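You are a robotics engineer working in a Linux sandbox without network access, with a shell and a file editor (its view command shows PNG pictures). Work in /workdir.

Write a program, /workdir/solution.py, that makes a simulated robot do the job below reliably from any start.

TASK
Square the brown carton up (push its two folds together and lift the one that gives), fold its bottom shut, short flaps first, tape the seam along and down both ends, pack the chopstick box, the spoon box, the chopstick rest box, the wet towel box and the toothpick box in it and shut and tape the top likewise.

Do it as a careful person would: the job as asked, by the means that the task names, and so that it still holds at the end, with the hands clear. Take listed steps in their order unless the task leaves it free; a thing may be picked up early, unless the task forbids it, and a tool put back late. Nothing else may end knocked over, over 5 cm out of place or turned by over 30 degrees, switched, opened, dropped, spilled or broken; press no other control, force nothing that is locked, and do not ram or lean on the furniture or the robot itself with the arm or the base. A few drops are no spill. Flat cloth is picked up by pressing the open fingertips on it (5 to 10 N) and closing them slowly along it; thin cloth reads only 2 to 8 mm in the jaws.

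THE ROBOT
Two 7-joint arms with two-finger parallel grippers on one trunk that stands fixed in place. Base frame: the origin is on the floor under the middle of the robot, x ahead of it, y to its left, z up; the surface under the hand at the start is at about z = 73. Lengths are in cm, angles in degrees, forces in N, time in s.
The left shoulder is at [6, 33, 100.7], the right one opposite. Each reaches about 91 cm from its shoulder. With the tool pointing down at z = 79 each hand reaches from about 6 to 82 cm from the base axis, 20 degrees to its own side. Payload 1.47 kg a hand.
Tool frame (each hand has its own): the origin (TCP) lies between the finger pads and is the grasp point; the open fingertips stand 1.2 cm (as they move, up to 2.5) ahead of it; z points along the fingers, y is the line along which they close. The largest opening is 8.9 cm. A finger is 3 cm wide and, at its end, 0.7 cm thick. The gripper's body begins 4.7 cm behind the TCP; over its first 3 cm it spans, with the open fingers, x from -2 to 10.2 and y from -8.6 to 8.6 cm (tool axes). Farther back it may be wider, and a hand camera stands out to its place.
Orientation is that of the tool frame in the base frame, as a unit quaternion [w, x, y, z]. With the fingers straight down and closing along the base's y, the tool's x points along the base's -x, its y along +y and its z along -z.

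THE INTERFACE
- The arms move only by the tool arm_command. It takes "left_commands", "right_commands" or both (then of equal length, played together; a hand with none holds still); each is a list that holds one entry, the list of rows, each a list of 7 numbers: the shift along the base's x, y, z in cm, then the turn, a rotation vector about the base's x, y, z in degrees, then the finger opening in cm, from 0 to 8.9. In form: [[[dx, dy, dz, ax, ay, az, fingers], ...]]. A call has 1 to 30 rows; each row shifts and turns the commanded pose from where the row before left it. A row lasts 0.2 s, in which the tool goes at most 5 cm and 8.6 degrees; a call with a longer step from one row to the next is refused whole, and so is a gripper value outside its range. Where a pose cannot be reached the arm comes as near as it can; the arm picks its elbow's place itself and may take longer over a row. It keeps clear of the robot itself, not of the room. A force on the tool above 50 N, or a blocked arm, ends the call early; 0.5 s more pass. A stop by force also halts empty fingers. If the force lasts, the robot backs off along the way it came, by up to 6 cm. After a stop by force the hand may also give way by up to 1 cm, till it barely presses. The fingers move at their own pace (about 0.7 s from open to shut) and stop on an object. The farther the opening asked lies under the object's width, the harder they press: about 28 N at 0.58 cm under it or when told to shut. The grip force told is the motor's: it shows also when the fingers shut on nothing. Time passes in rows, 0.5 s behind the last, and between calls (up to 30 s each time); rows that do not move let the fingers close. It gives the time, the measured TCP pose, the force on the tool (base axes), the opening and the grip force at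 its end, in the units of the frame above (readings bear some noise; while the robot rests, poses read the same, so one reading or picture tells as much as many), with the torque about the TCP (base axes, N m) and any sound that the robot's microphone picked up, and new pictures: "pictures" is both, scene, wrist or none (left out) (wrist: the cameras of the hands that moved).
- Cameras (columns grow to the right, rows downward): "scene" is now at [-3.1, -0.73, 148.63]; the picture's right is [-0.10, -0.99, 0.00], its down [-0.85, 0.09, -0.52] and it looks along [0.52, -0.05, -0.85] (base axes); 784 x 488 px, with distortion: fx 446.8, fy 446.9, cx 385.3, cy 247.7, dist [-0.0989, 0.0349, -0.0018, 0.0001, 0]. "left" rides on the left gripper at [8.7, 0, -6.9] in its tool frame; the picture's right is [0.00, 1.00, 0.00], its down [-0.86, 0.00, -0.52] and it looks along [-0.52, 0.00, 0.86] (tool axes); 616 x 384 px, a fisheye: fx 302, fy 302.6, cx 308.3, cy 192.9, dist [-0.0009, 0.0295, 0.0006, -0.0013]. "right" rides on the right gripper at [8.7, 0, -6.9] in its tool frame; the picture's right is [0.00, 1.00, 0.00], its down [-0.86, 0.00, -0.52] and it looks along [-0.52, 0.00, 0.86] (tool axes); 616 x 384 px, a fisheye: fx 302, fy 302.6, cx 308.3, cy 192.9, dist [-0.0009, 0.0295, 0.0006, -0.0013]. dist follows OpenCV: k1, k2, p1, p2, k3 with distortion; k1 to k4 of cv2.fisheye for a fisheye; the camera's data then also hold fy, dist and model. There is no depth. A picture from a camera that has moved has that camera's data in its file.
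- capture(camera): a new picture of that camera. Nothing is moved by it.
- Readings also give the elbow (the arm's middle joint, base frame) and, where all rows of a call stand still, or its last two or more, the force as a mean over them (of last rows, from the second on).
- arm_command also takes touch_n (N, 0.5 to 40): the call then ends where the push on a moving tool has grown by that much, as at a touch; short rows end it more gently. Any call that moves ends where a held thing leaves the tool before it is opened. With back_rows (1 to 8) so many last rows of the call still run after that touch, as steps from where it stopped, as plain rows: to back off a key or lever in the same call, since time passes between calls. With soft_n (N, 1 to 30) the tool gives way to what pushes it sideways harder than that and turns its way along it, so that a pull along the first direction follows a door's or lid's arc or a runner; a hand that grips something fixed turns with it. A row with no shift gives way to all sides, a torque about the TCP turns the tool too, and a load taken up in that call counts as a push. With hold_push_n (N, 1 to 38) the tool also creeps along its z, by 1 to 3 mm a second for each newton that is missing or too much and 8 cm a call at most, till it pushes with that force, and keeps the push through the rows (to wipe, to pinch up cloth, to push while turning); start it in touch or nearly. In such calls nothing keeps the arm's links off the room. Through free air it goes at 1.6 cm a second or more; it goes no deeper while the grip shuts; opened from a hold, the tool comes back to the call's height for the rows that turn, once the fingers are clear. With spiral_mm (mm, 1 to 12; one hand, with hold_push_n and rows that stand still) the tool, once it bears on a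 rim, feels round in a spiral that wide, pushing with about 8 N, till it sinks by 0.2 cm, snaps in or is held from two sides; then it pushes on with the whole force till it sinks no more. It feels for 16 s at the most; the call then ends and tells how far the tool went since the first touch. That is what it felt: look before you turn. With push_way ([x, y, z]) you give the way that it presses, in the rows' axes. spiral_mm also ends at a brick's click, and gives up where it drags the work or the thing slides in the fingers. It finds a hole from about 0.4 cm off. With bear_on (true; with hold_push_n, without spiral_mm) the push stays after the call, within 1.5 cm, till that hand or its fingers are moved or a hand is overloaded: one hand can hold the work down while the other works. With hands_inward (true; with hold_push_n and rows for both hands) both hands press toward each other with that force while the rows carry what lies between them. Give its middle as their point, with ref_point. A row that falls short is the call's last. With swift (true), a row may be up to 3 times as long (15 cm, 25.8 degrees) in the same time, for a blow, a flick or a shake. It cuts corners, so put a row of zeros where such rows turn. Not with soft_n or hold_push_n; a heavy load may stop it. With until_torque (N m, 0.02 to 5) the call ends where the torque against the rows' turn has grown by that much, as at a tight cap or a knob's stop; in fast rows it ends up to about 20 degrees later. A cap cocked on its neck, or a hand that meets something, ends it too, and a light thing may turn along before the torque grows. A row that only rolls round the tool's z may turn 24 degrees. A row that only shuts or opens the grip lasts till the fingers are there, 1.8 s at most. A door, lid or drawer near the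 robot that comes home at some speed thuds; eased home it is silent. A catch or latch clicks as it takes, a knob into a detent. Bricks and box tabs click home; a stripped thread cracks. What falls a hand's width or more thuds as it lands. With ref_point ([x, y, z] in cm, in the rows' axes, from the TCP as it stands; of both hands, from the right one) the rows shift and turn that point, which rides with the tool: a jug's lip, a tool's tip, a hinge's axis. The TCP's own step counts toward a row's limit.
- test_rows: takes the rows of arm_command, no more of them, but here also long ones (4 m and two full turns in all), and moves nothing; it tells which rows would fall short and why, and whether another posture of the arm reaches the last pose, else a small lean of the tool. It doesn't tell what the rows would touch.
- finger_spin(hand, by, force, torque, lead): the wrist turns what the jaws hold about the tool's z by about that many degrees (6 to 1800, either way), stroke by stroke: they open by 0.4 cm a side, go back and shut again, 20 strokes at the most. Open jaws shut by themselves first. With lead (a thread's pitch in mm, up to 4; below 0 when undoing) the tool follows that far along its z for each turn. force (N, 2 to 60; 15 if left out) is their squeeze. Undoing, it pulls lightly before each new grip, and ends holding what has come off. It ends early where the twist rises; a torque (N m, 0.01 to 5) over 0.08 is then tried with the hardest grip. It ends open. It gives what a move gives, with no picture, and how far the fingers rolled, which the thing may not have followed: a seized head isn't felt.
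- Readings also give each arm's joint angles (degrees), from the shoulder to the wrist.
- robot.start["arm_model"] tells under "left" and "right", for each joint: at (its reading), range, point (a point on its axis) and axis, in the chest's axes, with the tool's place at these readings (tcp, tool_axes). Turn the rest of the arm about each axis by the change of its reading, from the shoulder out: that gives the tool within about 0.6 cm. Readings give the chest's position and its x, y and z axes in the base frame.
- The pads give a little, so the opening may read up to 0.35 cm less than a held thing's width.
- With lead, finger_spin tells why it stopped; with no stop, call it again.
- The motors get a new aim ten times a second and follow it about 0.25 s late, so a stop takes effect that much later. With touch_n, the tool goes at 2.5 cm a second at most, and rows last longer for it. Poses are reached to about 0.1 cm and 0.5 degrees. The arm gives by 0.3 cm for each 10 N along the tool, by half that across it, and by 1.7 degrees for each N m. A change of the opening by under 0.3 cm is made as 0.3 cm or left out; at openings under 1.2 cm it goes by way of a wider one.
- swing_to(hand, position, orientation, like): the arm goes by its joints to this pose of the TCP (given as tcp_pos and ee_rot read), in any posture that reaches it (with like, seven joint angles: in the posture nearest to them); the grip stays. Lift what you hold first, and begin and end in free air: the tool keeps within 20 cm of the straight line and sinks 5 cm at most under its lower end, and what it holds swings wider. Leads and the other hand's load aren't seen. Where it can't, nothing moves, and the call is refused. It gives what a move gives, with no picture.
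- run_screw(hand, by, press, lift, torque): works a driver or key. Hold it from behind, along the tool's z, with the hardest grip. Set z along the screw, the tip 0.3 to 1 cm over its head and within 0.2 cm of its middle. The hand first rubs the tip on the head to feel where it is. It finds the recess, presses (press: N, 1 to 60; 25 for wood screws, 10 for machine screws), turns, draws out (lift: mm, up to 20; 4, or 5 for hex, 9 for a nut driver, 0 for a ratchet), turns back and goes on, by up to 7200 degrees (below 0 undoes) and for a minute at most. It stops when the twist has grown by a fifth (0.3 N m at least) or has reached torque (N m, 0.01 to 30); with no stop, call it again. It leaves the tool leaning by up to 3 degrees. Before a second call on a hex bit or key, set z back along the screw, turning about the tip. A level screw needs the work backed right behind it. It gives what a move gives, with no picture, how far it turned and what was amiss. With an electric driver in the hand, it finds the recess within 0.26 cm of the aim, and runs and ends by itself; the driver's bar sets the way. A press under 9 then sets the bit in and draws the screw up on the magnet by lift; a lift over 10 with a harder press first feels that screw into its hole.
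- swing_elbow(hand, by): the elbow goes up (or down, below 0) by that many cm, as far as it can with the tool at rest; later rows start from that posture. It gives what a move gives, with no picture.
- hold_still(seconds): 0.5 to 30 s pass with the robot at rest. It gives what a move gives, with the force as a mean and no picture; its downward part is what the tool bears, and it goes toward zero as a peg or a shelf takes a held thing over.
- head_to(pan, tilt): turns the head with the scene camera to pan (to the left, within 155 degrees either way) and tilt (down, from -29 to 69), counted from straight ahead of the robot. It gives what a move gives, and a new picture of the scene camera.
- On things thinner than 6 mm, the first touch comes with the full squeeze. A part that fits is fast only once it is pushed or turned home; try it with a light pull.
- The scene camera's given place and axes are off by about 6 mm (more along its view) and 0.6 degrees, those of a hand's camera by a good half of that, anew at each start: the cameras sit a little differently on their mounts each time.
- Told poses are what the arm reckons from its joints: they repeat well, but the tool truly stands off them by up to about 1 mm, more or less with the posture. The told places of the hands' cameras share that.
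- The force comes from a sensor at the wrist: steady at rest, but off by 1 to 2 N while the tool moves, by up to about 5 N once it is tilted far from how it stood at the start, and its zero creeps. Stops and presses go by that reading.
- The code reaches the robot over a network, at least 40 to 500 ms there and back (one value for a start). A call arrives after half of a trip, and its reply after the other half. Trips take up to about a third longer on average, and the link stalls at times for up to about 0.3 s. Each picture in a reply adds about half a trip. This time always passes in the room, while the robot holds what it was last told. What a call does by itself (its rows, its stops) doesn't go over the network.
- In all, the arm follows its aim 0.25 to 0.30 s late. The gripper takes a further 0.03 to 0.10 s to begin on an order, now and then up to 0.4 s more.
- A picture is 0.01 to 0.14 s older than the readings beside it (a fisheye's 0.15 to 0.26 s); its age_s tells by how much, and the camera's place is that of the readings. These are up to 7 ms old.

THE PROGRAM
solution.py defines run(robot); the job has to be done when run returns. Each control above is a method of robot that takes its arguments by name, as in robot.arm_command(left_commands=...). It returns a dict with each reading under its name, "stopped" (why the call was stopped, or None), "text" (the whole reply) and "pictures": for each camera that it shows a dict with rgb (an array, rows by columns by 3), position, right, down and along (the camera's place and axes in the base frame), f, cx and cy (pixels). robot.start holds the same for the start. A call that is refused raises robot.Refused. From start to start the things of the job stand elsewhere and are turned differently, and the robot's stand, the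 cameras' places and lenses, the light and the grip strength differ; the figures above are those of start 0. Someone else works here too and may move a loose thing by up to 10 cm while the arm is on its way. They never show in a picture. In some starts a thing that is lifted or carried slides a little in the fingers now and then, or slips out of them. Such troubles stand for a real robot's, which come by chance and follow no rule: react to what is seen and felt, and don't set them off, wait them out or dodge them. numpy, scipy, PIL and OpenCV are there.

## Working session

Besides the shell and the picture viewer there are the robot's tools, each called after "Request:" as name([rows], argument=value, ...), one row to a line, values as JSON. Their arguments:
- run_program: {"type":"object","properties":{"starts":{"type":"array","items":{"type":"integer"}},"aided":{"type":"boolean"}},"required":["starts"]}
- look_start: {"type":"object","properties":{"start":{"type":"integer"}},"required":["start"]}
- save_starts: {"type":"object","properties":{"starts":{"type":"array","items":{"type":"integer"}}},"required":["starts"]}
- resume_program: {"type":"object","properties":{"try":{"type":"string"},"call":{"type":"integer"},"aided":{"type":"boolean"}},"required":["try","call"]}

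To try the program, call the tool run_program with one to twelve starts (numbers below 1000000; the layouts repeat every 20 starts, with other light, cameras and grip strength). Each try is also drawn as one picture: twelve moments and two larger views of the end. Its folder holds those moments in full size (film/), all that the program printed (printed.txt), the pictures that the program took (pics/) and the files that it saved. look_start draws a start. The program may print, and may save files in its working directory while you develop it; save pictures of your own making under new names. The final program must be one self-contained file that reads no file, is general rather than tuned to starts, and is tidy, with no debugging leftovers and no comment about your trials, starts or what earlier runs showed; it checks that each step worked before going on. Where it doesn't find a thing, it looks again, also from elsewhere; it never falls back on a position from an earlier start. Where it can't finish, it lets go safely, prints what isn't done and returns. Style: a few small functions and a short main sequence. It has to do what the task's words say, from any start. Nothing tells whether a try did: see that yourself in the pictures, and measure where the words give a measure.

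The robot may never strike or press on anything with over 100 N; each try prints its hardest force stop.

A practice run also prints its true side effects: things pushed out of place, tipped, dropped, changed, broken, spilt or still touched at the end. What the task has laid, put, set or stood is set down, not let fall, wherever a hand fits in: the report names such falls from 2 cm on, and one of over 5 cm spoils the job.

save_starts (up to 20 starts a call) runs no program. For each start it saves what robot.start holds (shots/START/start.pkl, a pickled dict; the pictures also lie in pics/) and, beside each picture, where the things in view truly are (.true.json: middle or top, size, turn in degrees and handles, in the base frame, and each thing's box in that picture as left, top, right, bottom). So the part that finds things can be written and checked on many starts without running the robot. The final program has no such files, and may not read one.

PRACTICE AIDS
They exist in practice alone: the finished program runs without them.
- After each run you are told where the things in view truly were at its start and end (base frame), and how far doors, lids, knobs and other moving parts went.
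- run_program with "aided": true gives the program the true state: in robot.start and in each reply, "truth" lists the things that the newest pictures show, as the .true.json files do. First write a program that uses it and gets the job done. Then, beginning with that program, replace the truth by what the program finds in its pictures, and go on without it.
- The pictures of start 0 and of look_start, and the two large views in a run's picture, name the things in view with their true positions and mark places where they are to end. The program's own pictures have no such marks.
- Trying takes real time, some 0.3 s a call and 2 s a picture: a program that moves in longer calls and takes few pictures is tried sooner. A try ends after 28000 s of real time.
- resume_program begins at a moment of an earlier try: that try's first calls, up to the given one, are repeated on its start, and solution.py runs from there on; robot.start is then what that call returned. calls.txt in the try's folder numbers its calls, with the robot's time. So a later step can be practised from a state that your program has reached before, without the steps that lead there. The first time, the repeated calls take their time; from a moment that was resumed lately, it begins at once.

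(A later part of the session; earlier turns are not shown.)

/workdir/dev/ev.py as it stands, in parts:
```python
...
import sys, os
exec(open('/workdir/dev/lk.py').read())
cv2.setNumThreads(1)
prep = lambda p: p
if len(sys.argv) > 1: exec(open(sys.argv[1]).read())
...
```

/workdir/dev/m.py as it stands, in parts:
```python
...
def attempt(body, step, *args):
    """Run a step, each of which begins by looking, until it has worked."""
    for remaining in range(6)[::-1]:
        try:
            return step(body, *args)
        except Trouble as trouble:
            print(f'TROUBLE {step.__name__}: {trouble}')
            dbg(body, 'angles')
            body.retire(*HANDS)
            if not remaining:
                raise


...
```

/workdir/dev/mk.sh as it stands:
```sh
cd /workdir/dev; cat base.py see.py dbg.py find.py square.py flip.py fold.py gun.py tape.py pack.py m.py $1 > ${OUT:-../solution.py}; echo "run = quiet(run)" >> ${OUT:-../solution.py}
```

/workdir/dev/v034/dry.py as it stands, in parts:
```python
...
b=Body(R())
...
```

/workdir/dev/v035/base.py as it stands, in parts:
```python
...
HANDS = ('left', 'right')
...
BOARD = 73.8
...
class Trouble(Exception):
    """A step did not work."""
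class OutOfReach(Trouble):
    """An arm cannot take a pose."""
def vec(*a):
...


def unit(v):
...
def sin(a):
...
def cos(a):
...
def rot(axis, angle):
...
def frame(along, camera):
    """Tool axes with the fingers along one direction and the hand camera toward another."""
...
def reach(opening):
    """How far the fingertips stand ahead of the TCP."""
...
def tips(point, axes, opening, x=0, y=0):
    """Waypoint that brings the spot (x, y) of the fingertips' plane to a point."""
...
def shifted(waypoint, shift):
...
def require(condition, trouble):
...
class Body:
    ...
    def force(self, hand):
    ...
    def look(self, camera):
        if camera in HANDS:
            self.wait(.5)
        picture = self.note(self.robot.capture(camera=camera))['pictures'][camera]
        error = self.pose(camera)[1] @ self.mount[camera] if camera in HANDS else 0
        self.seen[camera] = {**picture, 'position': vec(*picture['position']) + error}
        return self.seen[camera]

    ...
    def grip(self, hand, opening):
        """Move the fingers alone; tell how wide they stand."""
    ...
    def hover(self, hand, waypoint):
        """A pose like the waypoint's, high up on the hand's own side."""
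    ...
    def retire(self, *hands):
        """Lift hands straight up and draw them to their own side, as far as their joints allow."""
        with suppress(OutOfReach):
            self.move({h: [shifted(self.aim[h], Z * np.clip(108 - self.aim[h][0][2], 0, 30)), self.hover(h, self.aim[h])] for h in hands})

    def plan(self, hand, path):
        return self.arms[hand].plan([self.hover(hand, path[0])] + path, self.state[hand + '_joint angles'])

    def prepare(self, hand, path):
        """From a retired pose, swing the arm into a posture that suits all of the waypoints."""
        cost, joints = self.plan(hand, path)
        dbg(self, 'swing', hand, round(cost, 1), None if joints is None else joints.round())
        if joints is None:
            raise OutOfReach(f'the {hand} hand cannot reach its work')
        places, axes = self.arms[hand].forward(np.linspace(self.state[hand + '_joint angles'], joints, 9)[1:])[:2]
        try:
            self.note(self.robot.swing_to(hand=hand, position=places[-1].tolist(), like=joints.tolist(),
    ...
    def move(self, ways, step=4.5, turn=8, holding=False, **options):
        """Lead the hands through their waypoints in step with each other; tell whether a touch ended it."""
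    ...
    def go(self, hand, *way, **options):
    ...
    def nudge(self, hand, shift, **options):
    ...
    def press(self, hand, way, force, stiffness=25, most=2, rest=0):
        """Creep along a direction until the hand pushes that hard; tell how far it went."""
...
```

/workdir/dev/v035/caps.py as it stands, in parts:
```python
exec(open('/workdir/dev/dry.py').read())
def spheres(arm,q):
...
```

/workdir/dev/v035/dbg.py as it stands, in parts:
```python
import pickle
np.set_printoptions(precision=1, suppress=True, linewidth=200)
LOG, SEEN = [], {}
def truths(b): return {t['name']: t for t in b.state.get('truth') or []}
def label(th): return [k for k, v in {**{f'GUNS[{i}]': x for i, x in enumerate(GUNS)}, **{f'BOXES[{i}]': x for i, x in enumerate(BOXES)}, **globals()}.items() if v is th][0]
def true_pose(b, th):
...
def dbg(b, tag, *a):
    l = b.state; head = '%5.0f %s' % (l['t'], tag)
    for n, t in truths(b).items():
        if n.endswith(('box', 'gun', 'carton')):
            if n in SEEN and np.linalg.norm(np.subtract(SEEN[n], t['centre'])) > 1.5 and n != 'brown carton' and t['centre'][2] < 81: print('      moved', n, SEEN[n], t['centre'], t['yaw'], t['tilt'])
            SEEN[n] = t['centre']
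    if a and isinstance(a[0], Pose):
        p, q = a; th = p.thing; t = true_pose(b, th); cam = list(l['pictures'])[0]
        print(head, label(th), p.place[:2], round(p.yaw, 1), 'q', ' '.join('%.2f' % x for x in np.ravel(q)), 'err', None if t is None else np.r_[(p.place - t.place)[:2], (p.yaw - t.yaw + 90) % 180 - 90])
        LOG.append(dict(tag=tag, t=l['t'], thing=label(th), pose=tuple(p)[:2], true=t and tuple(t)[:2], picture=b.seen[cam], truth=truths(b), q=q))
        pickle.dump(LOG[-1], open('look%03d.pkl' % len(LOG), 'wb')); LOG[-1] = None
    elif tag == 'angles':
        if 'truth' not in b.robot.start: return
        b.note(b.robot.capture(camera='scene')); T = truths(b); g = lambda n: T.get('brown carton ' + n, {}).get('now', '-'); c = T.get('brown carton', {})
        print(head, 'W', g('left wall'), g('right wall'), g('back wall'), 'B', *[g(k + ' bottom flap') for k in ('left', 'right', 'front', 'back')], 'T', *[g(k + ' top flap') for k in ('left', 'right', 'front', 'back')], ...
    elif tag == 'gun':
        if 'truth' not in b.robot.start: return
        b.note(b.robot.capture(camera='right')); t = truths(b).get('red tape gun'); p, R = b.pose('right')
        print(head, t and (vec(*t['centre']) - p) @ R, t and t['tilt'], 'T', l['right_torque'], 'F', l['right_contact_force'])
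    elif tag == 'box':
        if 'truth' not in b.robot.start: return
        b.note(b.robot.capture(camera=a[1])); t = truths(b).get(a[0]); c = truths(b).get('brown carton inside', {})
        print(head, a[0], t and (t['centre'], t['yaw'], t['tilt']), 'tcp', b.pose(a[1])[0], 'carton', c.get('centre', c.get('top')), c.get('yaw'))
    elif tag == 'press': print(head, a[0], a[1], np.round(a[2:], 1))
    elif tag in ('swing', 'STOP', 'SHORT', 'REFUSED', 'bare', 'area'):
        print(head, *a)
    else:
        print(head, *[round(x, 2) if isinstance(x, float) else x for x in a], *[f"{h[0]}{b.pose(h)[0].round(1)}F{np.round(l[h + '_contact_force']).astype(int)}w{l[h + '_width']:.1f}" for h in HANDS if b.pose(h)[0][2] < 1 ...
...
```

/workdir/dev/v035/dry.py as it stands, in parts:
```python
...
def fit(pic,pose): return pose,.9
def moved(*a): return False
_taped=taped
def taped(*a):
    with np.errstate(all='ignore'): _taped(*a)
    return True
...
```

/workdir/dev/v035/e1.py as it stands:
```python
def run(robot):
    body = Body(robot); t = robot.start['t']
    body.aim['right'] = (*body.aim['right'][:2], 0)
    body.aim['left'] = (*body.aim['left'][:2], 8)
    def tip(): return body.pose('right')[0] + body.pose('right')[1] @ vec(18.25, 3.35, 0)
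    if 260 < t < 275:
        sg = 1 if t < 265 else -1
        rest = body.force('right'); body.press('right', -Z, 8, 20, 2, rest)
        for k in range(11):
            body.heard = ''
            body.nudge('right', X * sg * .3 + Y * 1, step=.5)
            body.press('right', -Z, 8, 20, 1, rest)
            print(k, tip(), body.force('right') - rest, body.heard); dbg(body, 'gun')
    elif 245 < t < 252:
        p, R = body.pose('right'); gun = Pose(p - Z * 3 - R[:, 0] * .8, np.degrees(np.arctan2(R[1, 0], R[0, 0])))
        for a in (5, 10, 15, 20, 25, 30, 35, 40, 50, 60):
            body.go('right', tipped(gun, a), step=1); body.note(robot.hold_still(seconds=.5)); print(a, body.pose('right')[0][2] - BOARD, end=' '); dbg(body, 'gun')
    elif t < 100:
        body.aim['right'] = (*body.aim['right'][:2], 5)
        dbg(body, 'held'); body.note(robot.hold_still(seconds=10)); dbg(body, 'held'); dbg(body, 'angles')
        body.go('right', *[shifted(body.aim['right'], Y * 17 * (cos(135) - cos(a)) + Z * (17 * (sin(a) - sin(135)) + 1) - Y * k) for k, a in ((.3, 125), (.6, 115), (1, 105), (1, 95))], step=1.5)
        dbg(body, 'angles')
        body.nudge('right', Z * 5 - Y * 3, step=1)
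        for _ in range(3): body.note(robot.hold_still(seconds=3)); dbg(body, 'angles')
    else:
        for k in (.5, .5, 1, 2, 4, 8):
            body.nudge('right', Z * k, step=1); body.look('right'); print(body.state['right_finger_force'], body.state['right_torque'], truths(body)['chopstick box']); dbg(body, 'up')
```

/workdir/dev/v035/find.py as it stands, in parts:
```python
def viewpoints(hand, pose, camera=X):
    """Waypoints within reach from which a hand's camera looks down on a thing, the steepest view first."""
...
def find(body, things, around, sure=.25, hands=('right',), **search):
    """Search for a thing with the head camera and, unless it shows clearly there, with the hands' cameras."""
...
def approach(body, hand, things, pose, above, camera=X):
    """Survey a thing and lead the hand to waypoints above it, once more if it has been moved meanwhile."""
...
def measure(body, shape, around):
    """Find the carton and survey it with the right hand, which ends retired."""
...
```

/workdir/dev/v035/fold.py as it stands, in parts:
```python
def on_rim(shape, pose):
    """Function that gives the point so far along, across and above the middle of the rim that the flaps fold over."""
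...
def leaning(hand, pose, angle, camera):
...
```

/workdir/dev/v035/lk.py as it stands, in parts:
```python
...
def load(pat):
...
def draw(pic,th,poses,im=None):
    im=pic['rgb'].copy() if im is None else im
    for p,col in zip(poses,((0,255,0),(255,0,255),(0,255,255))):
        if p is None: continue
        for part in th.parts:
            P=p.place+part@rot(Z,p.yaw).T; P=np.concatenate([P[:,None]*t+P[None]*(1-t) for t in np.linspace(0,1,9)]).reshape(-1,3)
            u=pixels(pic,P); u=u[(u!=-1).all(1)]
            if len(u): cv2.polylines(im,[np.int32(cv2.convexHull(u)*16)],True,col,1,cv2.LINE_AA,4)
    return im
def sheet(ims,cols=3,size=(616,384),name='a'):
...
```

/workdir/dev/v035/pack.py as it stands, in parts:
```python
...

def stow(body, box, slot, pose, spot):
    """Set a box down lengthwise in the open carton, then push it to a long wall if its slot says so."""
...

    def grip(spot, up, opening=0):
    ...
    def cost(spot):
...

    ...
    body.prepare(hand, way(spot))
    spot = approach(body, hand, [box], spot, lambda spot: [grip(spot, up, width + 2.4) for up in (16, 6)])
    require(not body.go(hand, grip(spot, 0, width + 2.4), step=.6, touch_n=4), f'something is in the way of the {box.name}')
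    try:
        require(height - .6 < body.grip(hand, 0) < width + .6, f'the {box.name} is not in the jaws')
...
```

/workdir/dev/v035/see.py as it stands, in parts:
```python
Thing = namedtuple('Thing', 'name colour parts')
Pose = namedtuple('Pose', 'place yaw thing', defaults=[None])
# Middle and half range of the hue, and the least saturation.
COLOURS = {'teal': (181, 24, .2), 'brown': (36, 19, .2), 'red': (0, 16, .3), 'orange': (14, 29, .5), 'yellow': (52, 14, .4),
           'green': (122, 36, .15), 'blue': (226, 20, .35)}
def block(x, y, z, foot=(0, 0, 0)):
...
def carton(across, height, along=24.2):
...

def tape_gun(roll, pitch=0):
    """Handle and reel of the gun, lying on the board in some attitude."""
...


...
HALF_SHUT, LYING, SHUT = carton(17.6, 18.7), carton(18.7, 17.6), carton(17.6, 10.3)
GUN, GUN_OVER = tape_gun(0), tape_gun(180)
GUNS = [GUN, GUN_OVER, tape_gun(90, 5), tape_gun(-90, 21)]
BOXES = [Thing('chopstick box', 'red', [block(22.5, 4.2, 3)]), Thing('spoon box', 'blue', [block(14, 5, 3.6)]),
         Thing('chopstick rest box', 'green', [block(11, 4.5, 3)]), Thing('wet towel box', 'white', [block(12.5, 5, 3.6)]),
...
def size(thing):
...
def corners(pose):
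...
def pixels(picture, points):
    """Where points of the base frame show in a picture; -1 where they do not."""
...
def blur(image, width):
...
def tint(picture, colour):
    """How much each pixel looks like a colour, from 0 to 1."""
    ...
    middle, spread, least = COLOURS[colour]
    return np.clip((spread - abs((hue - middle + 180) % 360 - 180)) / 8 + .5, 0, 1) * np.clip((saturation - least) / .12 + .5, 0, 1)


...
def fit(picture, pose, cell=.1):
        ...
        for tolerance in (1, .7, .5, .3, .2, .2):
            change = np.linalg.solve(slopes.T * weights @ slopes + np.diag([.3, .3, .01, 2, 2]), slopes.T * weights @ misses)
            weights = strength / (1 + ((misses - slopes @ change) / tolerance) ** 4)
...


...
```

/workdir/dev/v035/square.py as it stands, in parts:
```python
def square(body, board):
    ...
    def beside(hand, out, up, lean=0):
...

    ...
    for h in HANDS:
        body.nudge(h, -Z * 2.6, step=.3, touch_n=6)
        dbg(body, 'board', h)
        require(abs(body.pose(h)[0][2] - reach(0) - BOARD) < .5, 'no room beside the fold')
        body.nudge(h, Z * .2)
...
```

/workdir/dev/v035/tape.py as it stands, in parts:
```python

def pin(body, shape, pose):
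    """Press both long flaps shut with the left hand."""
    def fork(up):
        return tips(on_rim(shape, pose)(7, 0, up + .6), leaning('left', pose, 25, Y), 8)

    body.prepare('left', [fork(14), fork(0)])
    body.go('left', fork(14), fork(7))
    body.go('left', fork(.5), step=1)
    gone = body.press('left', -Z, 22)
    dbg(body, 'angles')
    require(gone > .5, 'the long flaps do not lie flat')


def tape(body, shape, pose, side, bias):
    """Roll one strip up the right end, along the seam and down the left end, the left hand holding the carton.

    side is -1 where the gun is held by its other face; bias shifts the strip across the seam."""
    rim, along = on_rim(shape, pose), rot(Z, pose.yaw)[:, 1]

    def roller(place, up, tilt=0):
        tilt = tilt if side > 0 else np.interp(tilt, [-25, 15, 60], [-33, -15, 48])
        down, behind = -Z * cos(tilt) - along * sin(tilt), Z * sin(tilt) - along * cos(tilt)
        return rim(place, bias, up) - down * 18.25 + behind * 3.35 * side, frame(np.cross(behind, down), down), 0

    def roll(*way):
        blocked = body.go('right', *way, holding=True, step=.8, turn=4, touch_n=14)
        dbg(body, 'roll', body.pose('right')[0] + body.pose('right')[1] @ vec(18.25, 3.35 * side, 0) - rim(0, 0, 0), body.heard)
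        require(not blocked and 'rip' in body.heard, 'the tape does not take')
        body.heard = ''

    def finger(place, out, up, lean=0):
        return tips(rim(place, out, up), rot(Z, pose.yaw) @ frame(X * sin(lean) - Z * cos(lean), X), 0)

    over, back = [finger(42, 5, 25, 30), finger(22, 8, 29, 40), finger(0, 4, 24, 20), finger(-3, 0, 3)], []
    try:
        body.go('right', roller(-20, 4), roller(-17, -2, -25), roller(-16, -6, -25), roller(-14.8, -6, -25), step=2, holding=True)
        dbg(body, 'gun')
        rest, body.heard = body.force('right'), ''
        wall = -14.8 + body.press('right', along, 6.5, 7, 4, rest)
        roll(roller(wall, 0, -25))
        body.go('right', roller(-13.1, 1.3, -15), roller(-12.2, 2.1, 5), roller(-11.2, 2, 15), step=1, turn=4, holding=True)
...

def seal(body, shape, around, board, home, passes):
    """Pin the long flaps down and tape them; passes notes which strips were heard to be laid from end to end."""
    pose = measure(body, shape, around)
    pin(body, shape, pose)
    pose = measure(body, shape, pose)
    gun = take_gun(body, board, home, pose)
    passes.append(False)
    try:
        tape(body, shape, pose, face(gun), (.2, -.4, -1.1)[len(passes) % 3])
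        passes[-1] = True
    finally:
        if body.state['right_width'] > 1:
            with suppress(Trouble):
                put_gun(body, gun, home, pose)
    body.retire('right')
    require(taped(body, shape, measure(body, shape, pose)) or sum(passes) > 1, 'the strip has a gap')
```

```bash
cd /workdir/dev; python3 - <<'E'
import re
def sub(f,a,b,n=1):
    s=open(f).read(); assert s.count(a)>=1,(f,a); open(f,'w').write(s.replace(a,b) if n==0 else s.replace(a,b,n))
# --- base
sub('base.py',"""        self.seen[camera] = {**picture, 'position': vec(*picture['position']) + error}""","""        self.seen[camera] = {**picture, 'position': vec(*picture['position']) + error, 'rgb': balanced(picture)}""")
sub('base.py',"""        with suppress(OutOfReach):
            self.move({h: [shifted(self.aim[h], Z * np.clip(108 - self.aim[h][0][2], 0, 30)), self.hover(h, self.aim[h])] for h in hands})
""","""        with suppress(OutOfReach):
            self.move({h: [shifted(self.aim[h], Z * np.clip(108 - self.aim[h][0][2], 0, 30)), self.hover(h, self.aim[h])] for h in hands})

    def holds(self, hand):
        return self.state[hand + '_width'] > self.aim[hand][2] + 1

    def let_go(self):
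        \"\"\"Set down whatever the hands hold, right where they are, and retire them.\"\"\"
        for hand in filter(self.holds, HANDS):
            with suppress(Trouble):
                self.nudge(hand, Z * (BOARD - self.aim[hand][0][2]), step=.5, touch_n=5)
            self.grip(hand, self.state[hand + '_width'] + 1.5)
        self.retire(*HANDS)
""")
sub('base.py',"""self.state[hand + '_joint angles'])
                raise OutOfReach(f'the {hand} hand fell short""","""self.state[hand + '_joint angles'], self.state['text'][:400])
                self.aim[hand] = (*self.pose(hand), self.aim[hand][2])
                raise OutOfReach(f'the {hand} hand fell short""")
# --- see
sub('see.py',"'brown': (36, 19, .2)","'brown': (36, 19, .19)")
sub('see.py',"""    return np.clip((spread - abs((hue - middle + 180) % 360 - 180)) / 8 + .5, 0, 1) * np.clip((saturation - least) / .12 + .5, 0, 1)
""","""    margins = (spread - abs((hue - middle + 180) % 360 - 180)) / 8, (saturation - least) / .12, (value - 18) / 12
    return np.clip(np.add(margins, .5), 0, 1).prod(0)


def balanced(picture):
    \"\"\"A picture's pixels without the colour cast that the board shows.\"\"\"
    board = picture['rgb'][tint(picture, 'teal') > .7]
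    cast = np.median(board, 0) / [.58, 1, 1.02] if len(board) > 3000 else np.ones(3)
    return np.float32(picture['rgb'] * (cast[1] / cast))
""")
sub('see.py',"[.3, .3, .01, 2, 2]","[.3, .3, .01, 20, 20]")
s=open('see.py').read()
a=s.index('def tape_gun'); b=s.index("MAT = ")
s=s[:a]+s[b:]
s=s.replace("""GUN, GUN_OVER = tape_gun(0), tape_gun(180)
GUNS = [GUN, GUN_OVER, tape_gun(90, 5), tape_gun(-90, 21)]
""","""GUN = Thing('tape gun', 'orange', [block(12.8, 2.2, 3.2, (-4.8, 0, 1.4)),
                                   np.array([(7.6 + 5.3 * cos(a), 2.6 + 5.3 * sin(a), z) for a in range(0, 360, 15) for z in (.5, 5.5)])])
""")
open('see.py','w').write(s)
sub('dbg.py',"**{f'GUNS[{i}]': x for i, x in enumerate(GUNS)}, ","")
sub('dbg.py',"picture=b.seen[cam]","picture={**b.seen[cam], 'rgb': l['pictures'][cam]['rgb']}")
sub('lk.py',"np.set_printoptions","GUNS=[GUN]*4\nnp.set_printoptions")
sub('lk.py',"im=pic['rgb'].copy() if","im=np.uint8(np.clip(pic['rgb'],0,255)) if")
sub('ev.py',"prep = lambda p: p","prep = lambda p: {**p, 'rgb': balanced(p)}")
# --- square
sub('square.py',"""        body.nudge(h, -Z * 2.6, step=.3, touch_n=6)
        dbg(body, 'board', h)
""","""        for _ in range(3):
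            if body.pose(h)[0][2] - reach(0) > BOARD + .5:
                body.go(h, beside(h, 1.6, -.8), step=.3, touch_n=6)
                dbg(body, 'board', h)
""")
# --- pack
sub('pack.py',"""    spot = approach(body, hand, [box], spot, lambda spot: [grip(spot, up, width + 2.4) for up in (16, 6)])
    require(not body.go(hand, grip(spot, 0, width + 2.4), step=.6, touch_n=4), f'something is in the way of the {box.name}')
""","""    spot = approach(body, hand, [box], spot, lambda spot: [grip(spot, up, width + 1.8) for up in (16, 6)])
    if body.go(hand, grip(spot, 0, width + 1.8), step=.6, touch_n=4):
        body.go(hand, grip(spot, 5, width + 1.8))
        make_room(body, hand, tips(spot.place + Z * height, body.aim[hand][1], 1.5))
        raise Trouble(f'something was in the way of the {box.name}')
""")
sub('pack.py',"""def stow(""","""def make_room(body, hand, top):
    \"\"\"Press on a box's top and slide it to either side, which pushes its neighbours away.\"\"\"
    across = unit(top[1][:, 1] * [1, 1, 0])
    body.go(hand, *[shifted(top, Z * 2.5)] * 4)
    if body.go(hand, shifted(top, -Z * 1.5), step=.3, touch_n=3):
        body.press(hand, -Z, 7)
        body.go(hand, *[shifted(body.aim[hand], across * shift) for shift in (2.5, -2.5, 0)], step=.6)
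        dbg(body, 'room')


def stow(""")
# --- m
sub('m.py',"""            dbg(body, 'angles')
            body.retire(*HANDS)
            if not""","""            dbg(body, 'angles')
            body.let_go()
            if not""")
sub('m.py',"range(6)[::-1]","range(8)[::-1]")
E
cat > gun.py <<'E'


def find_gun(body, board):
    return find(body, [GUN], board, span=(26, 54), turns=range(-160, 200, 8))


def gun_grip(gun, opening, up=0, ahead=.8):
    heading = rot(Z, gun.yaw)[:, 0]
    return gun.place + heading * ahead + Z * (3 + up), frame(-Z, heading), opening


def tipped(gun, pitch):
    """Waypoint that holds the gun's handle raised while its nose rests on the board."""
    place, axes, _ = gun_grip(gun, 0, 18.4 * sin(pitch) + 3.1 * (cos(pitch) - 1))
    return place, axes @ rot(Y, -pitch), 0


def wielding(gun, pose):
    """Way that tips the gun up on its nose and turns it round, right of the carton, toward the side from which it works."""
    turn = [(Pose(pose.place + vec(2, -25.5, 0) - 6 * rot(Z, yaw)[:, 0], yaw), np.interp(yaw, [PIV0, PIV1], [30, 66]))
            for yaw in np.linspace(gun.yaw, PIV1, 19)]
    stand, pitch = turn[0]
    tip = [(Pose(gun.place + (stand.place - gun.place) * share ** 2, gun.yaw), pitch * share) for share in np.arange(1, 12) / 12]
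    return [tipped(*stage) for stage in tip + turn]


PIV0, PIV1 = 90, 160


def roller_in_hand(body):
    """Where the roller lies in the tool's frame, judged by the dark ring on the reel right before the hand's camera."""
    picture, (tcp, axes) = body.look('right'), body.pose('right')
    shade = np.log(blur(picture['rgb'][..., 0], 1.5) + 8)
    dark = np.minimum(cv2.morphologyEx(shade, cv2.MORPH_BLACKHAT, np.ones((21, 21))), .5)
    points = np.array([(3.5 * cos(a), 3.5 * sin(a), 0) for a in range(70, 291, 5)] + [(11.4, 6, 2.5)])
    seat, rng = vec(7.3, -2.6, -2.5, 0), np.random.default_rng(0)
    for width in (9, 6, 4, 3, 2, 1.5, 1):
        seats = seat + rng.uniform(-width, width, (4000, 4)) * [.17, .08, .15, 2]
        spots = seats[:, None, :3] + points @ Rotation.from_rotvec(-seats[:, 3:] * Y, degrees=True).as_matrix()
        best = cv2.remap(blur(dark, width), pixels(picture, tcp + spots[:, :-1] @ axes.T), None, cv2.INTER_LINEAR).mean(1).argmax()
        seat = seats[best]
    return spots[best, -1]


def take_gun(body, board, pose, work=()):
    """Slide the jaws up the handle as far as the reel and wield the gun; tell where its roller seemed to lie when gripped."""
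    gun = find_gun(body, board)
    heading = rot(Z, gun.yaw)[:, 0]
    body.prepare('right', [viewpoints('right', gun, heading)[0], gun_grip(gun, 6), *wielding(gun, pose)[5::6], *work])
    gun = approach(body, 'right', [GUN], gun, lambda gun: [gun_grip(gun, 6, up, -1.5) for up in (14, 11)], heading)
    require(not body.go('right', gun_grip(gun, 6, .6, -1.5), step=.6, touch_n=5), 'something is in the way of the handle')
    body.grip('right', 2.8)
    body.go('right', *[gun_grip(gun, 2.8, .6, a) for a in (1.6, 1.6, .8)], gun_grip(gun, 2.8), step=.6)
    require(1.7 < body.grip('right', 0) < 2.7, 'the handle is not in the jaws')
    dbg(body, 'grip', body.state['right_finger_force'])
    seat = roller_in_hand(body)
    dbg(body, 'gun')
    body.go('right', *wielding(gun, pose), step=1.5, holding=True)
    dbg(body, 'gun')
    body.nudge('right', Z * 4, step=2, holding=True)
    return seat


def put_gun(body, home, pose):
    """Turn the gun back and lay it down where it was at first."""
    way = [shifted(waypoint, Z * .7) for waypoint in wielding(home, pose)[::-1]]
    body.go('right', shifted(way[0], Z * 4), holding=True)
    body.go('right', *way[:-6], step=1.5, holding=True)
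    body.go('right', *way[-6:], gun_grip(home, 0, .7), gun_grip(home, 0, -1), step=.4, touch_n=7)
    dbg(body, 'gun down', body.aim['right'][0][2] - gun_grip(home, 0)[0][2])
    body.grip('right', 6)
    body.retire('right')


def tidy_gun(body, board, home, pose):
    """Put the gun back in its place if it has fallen."""
    gun = find_gun(body, board)
    if abs(gun.yaw - home.yaw) > 20 or np.linalg.norm(corners(gun).mean(0) - corners(home).mean(0)) > 4.5:
        take_gun(body, board, pose)
        put_gun(body, home, pose)
E
python3 - <<'E'
s=open('/workdir/dev/tape.py').read()
a=s.index('def pin'); b=s.index('def taped'); c=s.index('def seal')
s=s[:a]+'''def pin(body, shape, pose):
    """Press both long flaps shut with the left hand; return the carton's pose as it is then."""
    def fork(up):
        return tips(on_rim(shape, pose)(7, 0, up + .6), leaning('left', pose, 25, Y), np.interp(up, [.5, 3], [8, 8.9]))

    body.prepare('left', [fork(14), fork(0)])
    body.go('left', fork(14), fork(7))
    body.go('left', fork(3), fork(.5), step=1)
    gone = body.press('left', -Z, 22)
    dbg(body, 'angles')
    pinned = measure(body, shape, pose)
    require(gone > .5 and np.linalg.norm(pinned.place - pose.place) < 2, 'the long flaps do not lie flat')
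    return pinned


def rolling(shape, pose, place, up, tilt=0, shift=0):
    """Waypoint that brings the gun's roller so far along and above the seam; shift moves the roller in the tool's frame."""
    axes = rot(Z, pose.yaw) @ rot(X, -tilt) @ frame(X, -Z)
    return on_rim(shape, pose)(place, 0, up) - axes @ (vec(18.25, 3.35, 0) + shift), axes, 0


def tape(body, shape, pose, shift):
    """Roll one strip up the right end, along the seam and down the left end, the left hand holding the carton."""
    rim, along = on_rim(shape, pose), rot(Z, pose.yaw)[:, 1]

    def roller(place, up, tilt=0):
        return rolling(shape, pose, place, up, tilt, shift)

    def roll(*way):
        blocked = body.go('right', *way, holding=True, step=.8, turn=4, touch_n=14)
        dbg(body, 'roll', body.pose('right')[0] + body.pose('right')[1] @ (vec(18.25, 3.35, 0) + shift) - rim(0, 0, 0), body.heard)
        require(not blocked and 'rip' in body.heard, 'the tape does not take')
        body.heard = ''

    def finger(place, out, up, lean=0):
        return tips(rim(place, out, up), rot(Z, pose.yaw) @ frame(X * sin(lean) - Z * cos(lean), X), 0)

    over, back = [finger(42, 5, 25, 30), finger(22, 8, 29, 40), finger(0, 4, 24, 20), finger(-3, 0, 3)], []
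    try:
        body.go('right', roller(-17, -2, -25), roller(-16, -6, -25), roller(-14.8, -6, -25), step=2, holding=True)
        dbg(body, 'gun')
        rest, body.heard = body.force('right'), ''
        wall = -14.8 + body.press('right', along, 6.5, 7, 4, rest)
        roll(roller(wall, 0, -25))
        body.go('right', roller(-13.1, 1.3, -15), roller(-12.2, 2.1, 5), roller(-11.2, 2, 15), step=1, turn=4, holding=True)
        level = 2
        for place, tilt in ((-7, 15), (-2, 15), (4, 30), (10, 50)):
            level -= body.press('right', -Z, 7.5, 25 - tilt / 4, 2.5, rest)
            if place == 4:
                body.go('left', shifted(body.aim['left'], Z * 3), shifted(body.aim['left'], Z * 12 + along * 12), over[0])
            roll(roller(place, level, tilt))
        back = over[::-1]
        body.go('left', *over[1:], finger(-3, 0, 1.2))
        body.press('left', -Z, 18, most=2.5)
        level -= body.press('right', -Z, 7, 12, 1.2, rest)
        corner = [roller(place, level + up, 60) for place, up in ((13.6, .3), (14.5, -.9), (14.4, -2))]
        body.go('right', roller(12.4, level, 55), *corner, step=.7, turn=4, holding=True)
        wall = 14.4 - body.press('right', -along, 6, 10, 3.2, rest)
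        dbg(body, 'corner', body.heard)
        roll(roller(wall, -6, 60))
        dbg(body, 'gun')
    finally:
        with suppress(OutOfReach):
            body.nudge('right', along * np.sign((body.aim['right'][0] - pose.place) @ along) * 2 + Z, step=1)
        body.go('left', *back)
        body.retire('left')
        with suppress(OutOfReach):
            body.nudge('right', Z * 10)
        body.go('right', roller(-5, 6, 10), roller(-20, 4))


'''+s[b:c]+'''def seal(body, shape, around, board, home, passes):
    """Pin the long flaps down and tape them; passes notes which strips were heard to be laid from end to end."""
    pose = pin(body, shape, measure(body, shape, around))
    work = [rolling(shape, pose, *stage) for stage in ((-20, 4), (-14, -6, -25), (0, 1, 20), (13, -6, 60))]
    seat = take_gun(body, board, pose, work)
    try:
        body.go('right', work[0], step=3, holding=True)
        slide = (roller_in_hand(body) - seat) * [1, 0, 1]
        dbg(body, 'slide', slide)
        require(np.linalg.norm(slide) < 2.3, 'the tape gun has slid in the jaws')
        passes.append(False)
        tape(body, shape, pose, slide + Z * (-.2, .2, .8)[len(passes) % 3])
        passes[-1] = True
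    finally:
        if body.holds('right'):
            with suppress(Trouble):
                put_gun(body, home, pose)
    body.let_go()
    require(taped(body, shape, measure(body, shape, pose)) or sum(passes) > 1, 'the strip has a gap')
'''
open('/workdir/dev/tape.py','w').write(s)
s=open('/workdir/dev/dry.py').read()
s=s.replace("def moved(*a)","def roller_in_hand(b): return np.zeros(3)\nBody.holds=lambda s,h: h=='right' and sys._getframe(1).f_code.co_name=='seal'\ndef moved(*a)")
open('/workdir/dev/dry.py','w').write(s)
E
ONLY=seal V=seal python3 dry.py 8 | awk '/^ +r /' | sed -n '95,150p'
```

```text
      r [ 44.2 -29.1  85.6] [  6.  13.   9. 120. -17.  75. -21.] 3
      r [ 44.5 -29.4  85.6] [  6.  12.   9. 121. -19.  74. -24.] 3
      r [ 44.8 -29.7  85.6] [  6.  12.   9. 122. -21.  72. -27.] 3
      r [ 45.1 -29.9  85.6] [  6.  11.  10. 123. -23.  71. -30.] 3
      r [ 45.5 -30.1  85.6] [  6.  11.  10. 124. -25.  70. -32.] 3
      r [ 45.8 -30.3  85.6] [  6.  10.  10. 125. -26.  68. -35.] 3
      r [ 46.2 -30.4  85.6] [  6.  10.  10. 126. -28.  66. -38.] 3
      r [ 46.6 -30.5  85.6] [  6.   9.  11. 127. -30.  65. -41.] 3
      r [ 47.  -30.6  85.6] [  6.   8.  11. 128. -32.  63. -44.] 3
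      r [ 47.4 -30.7  85.6] [  6.   8.  11. 129. -34.  61. -46.] 3
      r [ 47.8 -30.7  85.6] [  6.   7.  11. 130. -36.  59. -49.] 3
      r [ 48.2 -30.7  86.1] [  6.   6.  11. 131. -39.  58. -51.] 3
      r [ 48.6 -30.7  86.6] [  7.   6.  11. 131. -42.  58. -52.] 3
      r [ 49.  -30.6  87.1] [  7.   5.  12. 132. -45.  58. -53.] 4
      r [ 49.4 -30.5  87.6] [  8.   4.  12. 133. -49.  57. -54.] 4
      r [ 49.8 -30.3  88.1] [  8.   3.  12. 135. -53.  56. -54.] 4
      r [ 50.1 -30.2  88.5] [  8.   2.  13. 136. -57.  55. -55.] 4
      r [ 50.5 -30.   89. ] [  9.   1.  13. 138. -62.  53. -55.] 4
      r [ 50.8 -29.8  89.4] [  9.  -0.  13. 139. -66.  52. -54.] 5
      r [ 51.2 -29.5  89.8] [  9.  -1.  13. 141. -71.  50. -53.] 5
      r [ 51.5 -29.3  90.2] [  9.  -3.  13. 143. -77.  48. -52.] 5
      r [ 51.7 -29.   90.5] [  8.  -4.  13. 144. -83.  46. -51.] 6
      r [ 52.  -28.7  90.8] [  8.  -5.  12. 146. -89.  45. -49.] 6
      r [ 52.2 -28.3  91.1] [  8.  -6.  12. 147. -97.  43. -45.] 7
      r [ 52.5 -28.   91.3] [   7.   -7.   12.  149. -104.   41.  -42.] 8
      r [ 52.6 -27.6  91.6] [   7.   -7.   11.  150. -112.   40.  -38.] 8
      r [ 52.8 -27.3  91.8] [   7.   -8.   11.  151. -121.   40.  -33.] 9
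      r [ 52.8 -27.3  93.8] [   6.  -11.   11.  151. -118.   37.  -37.] 4
      r [ 52.8 -27.3  95.8] [   6.  -14.   10.  150. -115.   35.  -42.] 5
      r [ 51.8 -26.7  98.5] [   6.  -20.   10.  153. -118.   33.  -41.] 6
      r [ 50.8 -26.2 101.2] [   7.  -26.   10.  155. -120.   31.  -41.] 6
      r [ 49.8 -25.6 103.9] [   8.  -32.    9.  156. -123.   29.  -40.] 6
      r [ 48.9 -25.  106.6] [   8.  -37.    8.  157. -126.   27.  -40.] 5
      r [ 47.9 -24.5 109.3] [   9.  -42.    7.  158. -130.   25.  -39.] 5
      r [ 46.9 -23.9 112. ] [  11.  -46.    5.  158. -134.   24.  -38.] 4
      r [ 45.9 -23.4 114.8] [  12.  -50.    4.  157. -137.   22.  -38.] 4
      r [ 45.9 -24.1 113.2] [  15.  -50.    1.  160. -140.   25.  -32.] 5
      r [ 45.8 -24.8 111.7] [  17.  -50.   -2.  162. -143.   27.  -27.] 5
      r [ 45.8 -25.5 110.2] [  19.  -50.   -5.  164. -146.   30.  -22.] 5
      r [ 45.8 -26.3 108.7] [  21.  -50.   -8.  166. -150.   32.  -16.] 5
      r [ 45.7 -27.  107.1] [  23.  -49.  -12.  168. -153.   35.  -11.] 5
      r [ 45.7 -27.7 105.6] [  24.  -49.  -15.  170. -157.   38.   -5.] 6
      r [ 45.7 -27.4 104.3] [  25.  -47.  -15.  172. -157.   41.   -4.] 3
      r [ 45.7 -27.1 103. ] [  26.  -44.  -15.  173. -158.   44.   -2.] 3
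      r [ 45.7 -26.7 101.6] [  27.  -41.  -15.  174. -158.   48.   -0.] 4
      r [ 45.7 -25.5 101.6] [  29.  -40.  -13.  173. -154.   50.   -1.] 4
      r [ 45.7 -24.5 101.6] [  31.  -39.  -11.  173. -151.   51.   -2.] 3
      r [ 45.7 -24.5 102.4] [  31.  -40.  -11.  172. -151.   49.   -3.] 2
      r [ 45.7 -24.5 103.1] [  30.  -42.  -11.  172. -150.   48.   -4.] 2
      r [ 45.7 -24.5 103.9] [  30.  -43.  -11.  171. -149.   46.   -6.] 2
      r [ 45.7 -24.5 104.6] [  29.  -44.  -11.  171. -149.   44.   -7.] 2
      r [ 45.7 -24.5 105.4] [  29.  -45.  -11.  170. -148.   43.   -8.] 2
      r [ 45.7 -24.5 106.1] [  29.  -46.  -11.  169. -147.   41.   -9.] 1
      r [ 45.7 -24.5 106.9] [  28.  -47.  -11.  168. -146.   40.  -11.] 1
      r [ 45.7 -24.5 107.6] [  28.  -48.  -10.  168. -145.   39.  -12.] 1
      r [ 45.7 -23.9 108.2] [  28.  -48.   -9.  167. -143.   38.  -15.] 3
```

```bash
cd /workdir; python3 - <<'E'
exec(open('dev/lk.py').read())
rows=[]
for r in ('0','2','26','28','37','39','38'):
    L=[x for x in load('035_start'+r) if x['tag']=='inspect']
    for k in range(0,len(L),2):
        ims=[]
        for d,side in zip(L[k:k+2],(1,-1)):
            p=d['pose']; h=size(d['th'])[2]
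            u,v=np.meshgrid(np.arange(0,13,.05)*side,np.arange(-5,5,.05))
            P=p.place+np.stack([v,u,0*u+h+.3],-1)@rot(Z,p.yaw).T
            im=cv2.remap(d['picture']['rgb'],pixels(d['picture'],P),None,cv2.INTER_LINEAR)
            im=np.uint8(np.clip(im*(150/im[...,0].mean()),0,255)); im[100,::6]=(0,255,0); im[52,::6]=im[148,::6]=(0,0,255)
            ims.append(im[::-1,::-1] if side>0 else im[::-1])
        im=np.ascontiguousarray(np.hstack(ims)); cv2.putText(im,r+' '+d['thing'],(5,18),0,.6,(255,255,255),1); rows.append(im)
sheet(rows,3,(520,200))
E
```

```text
(no output)
```

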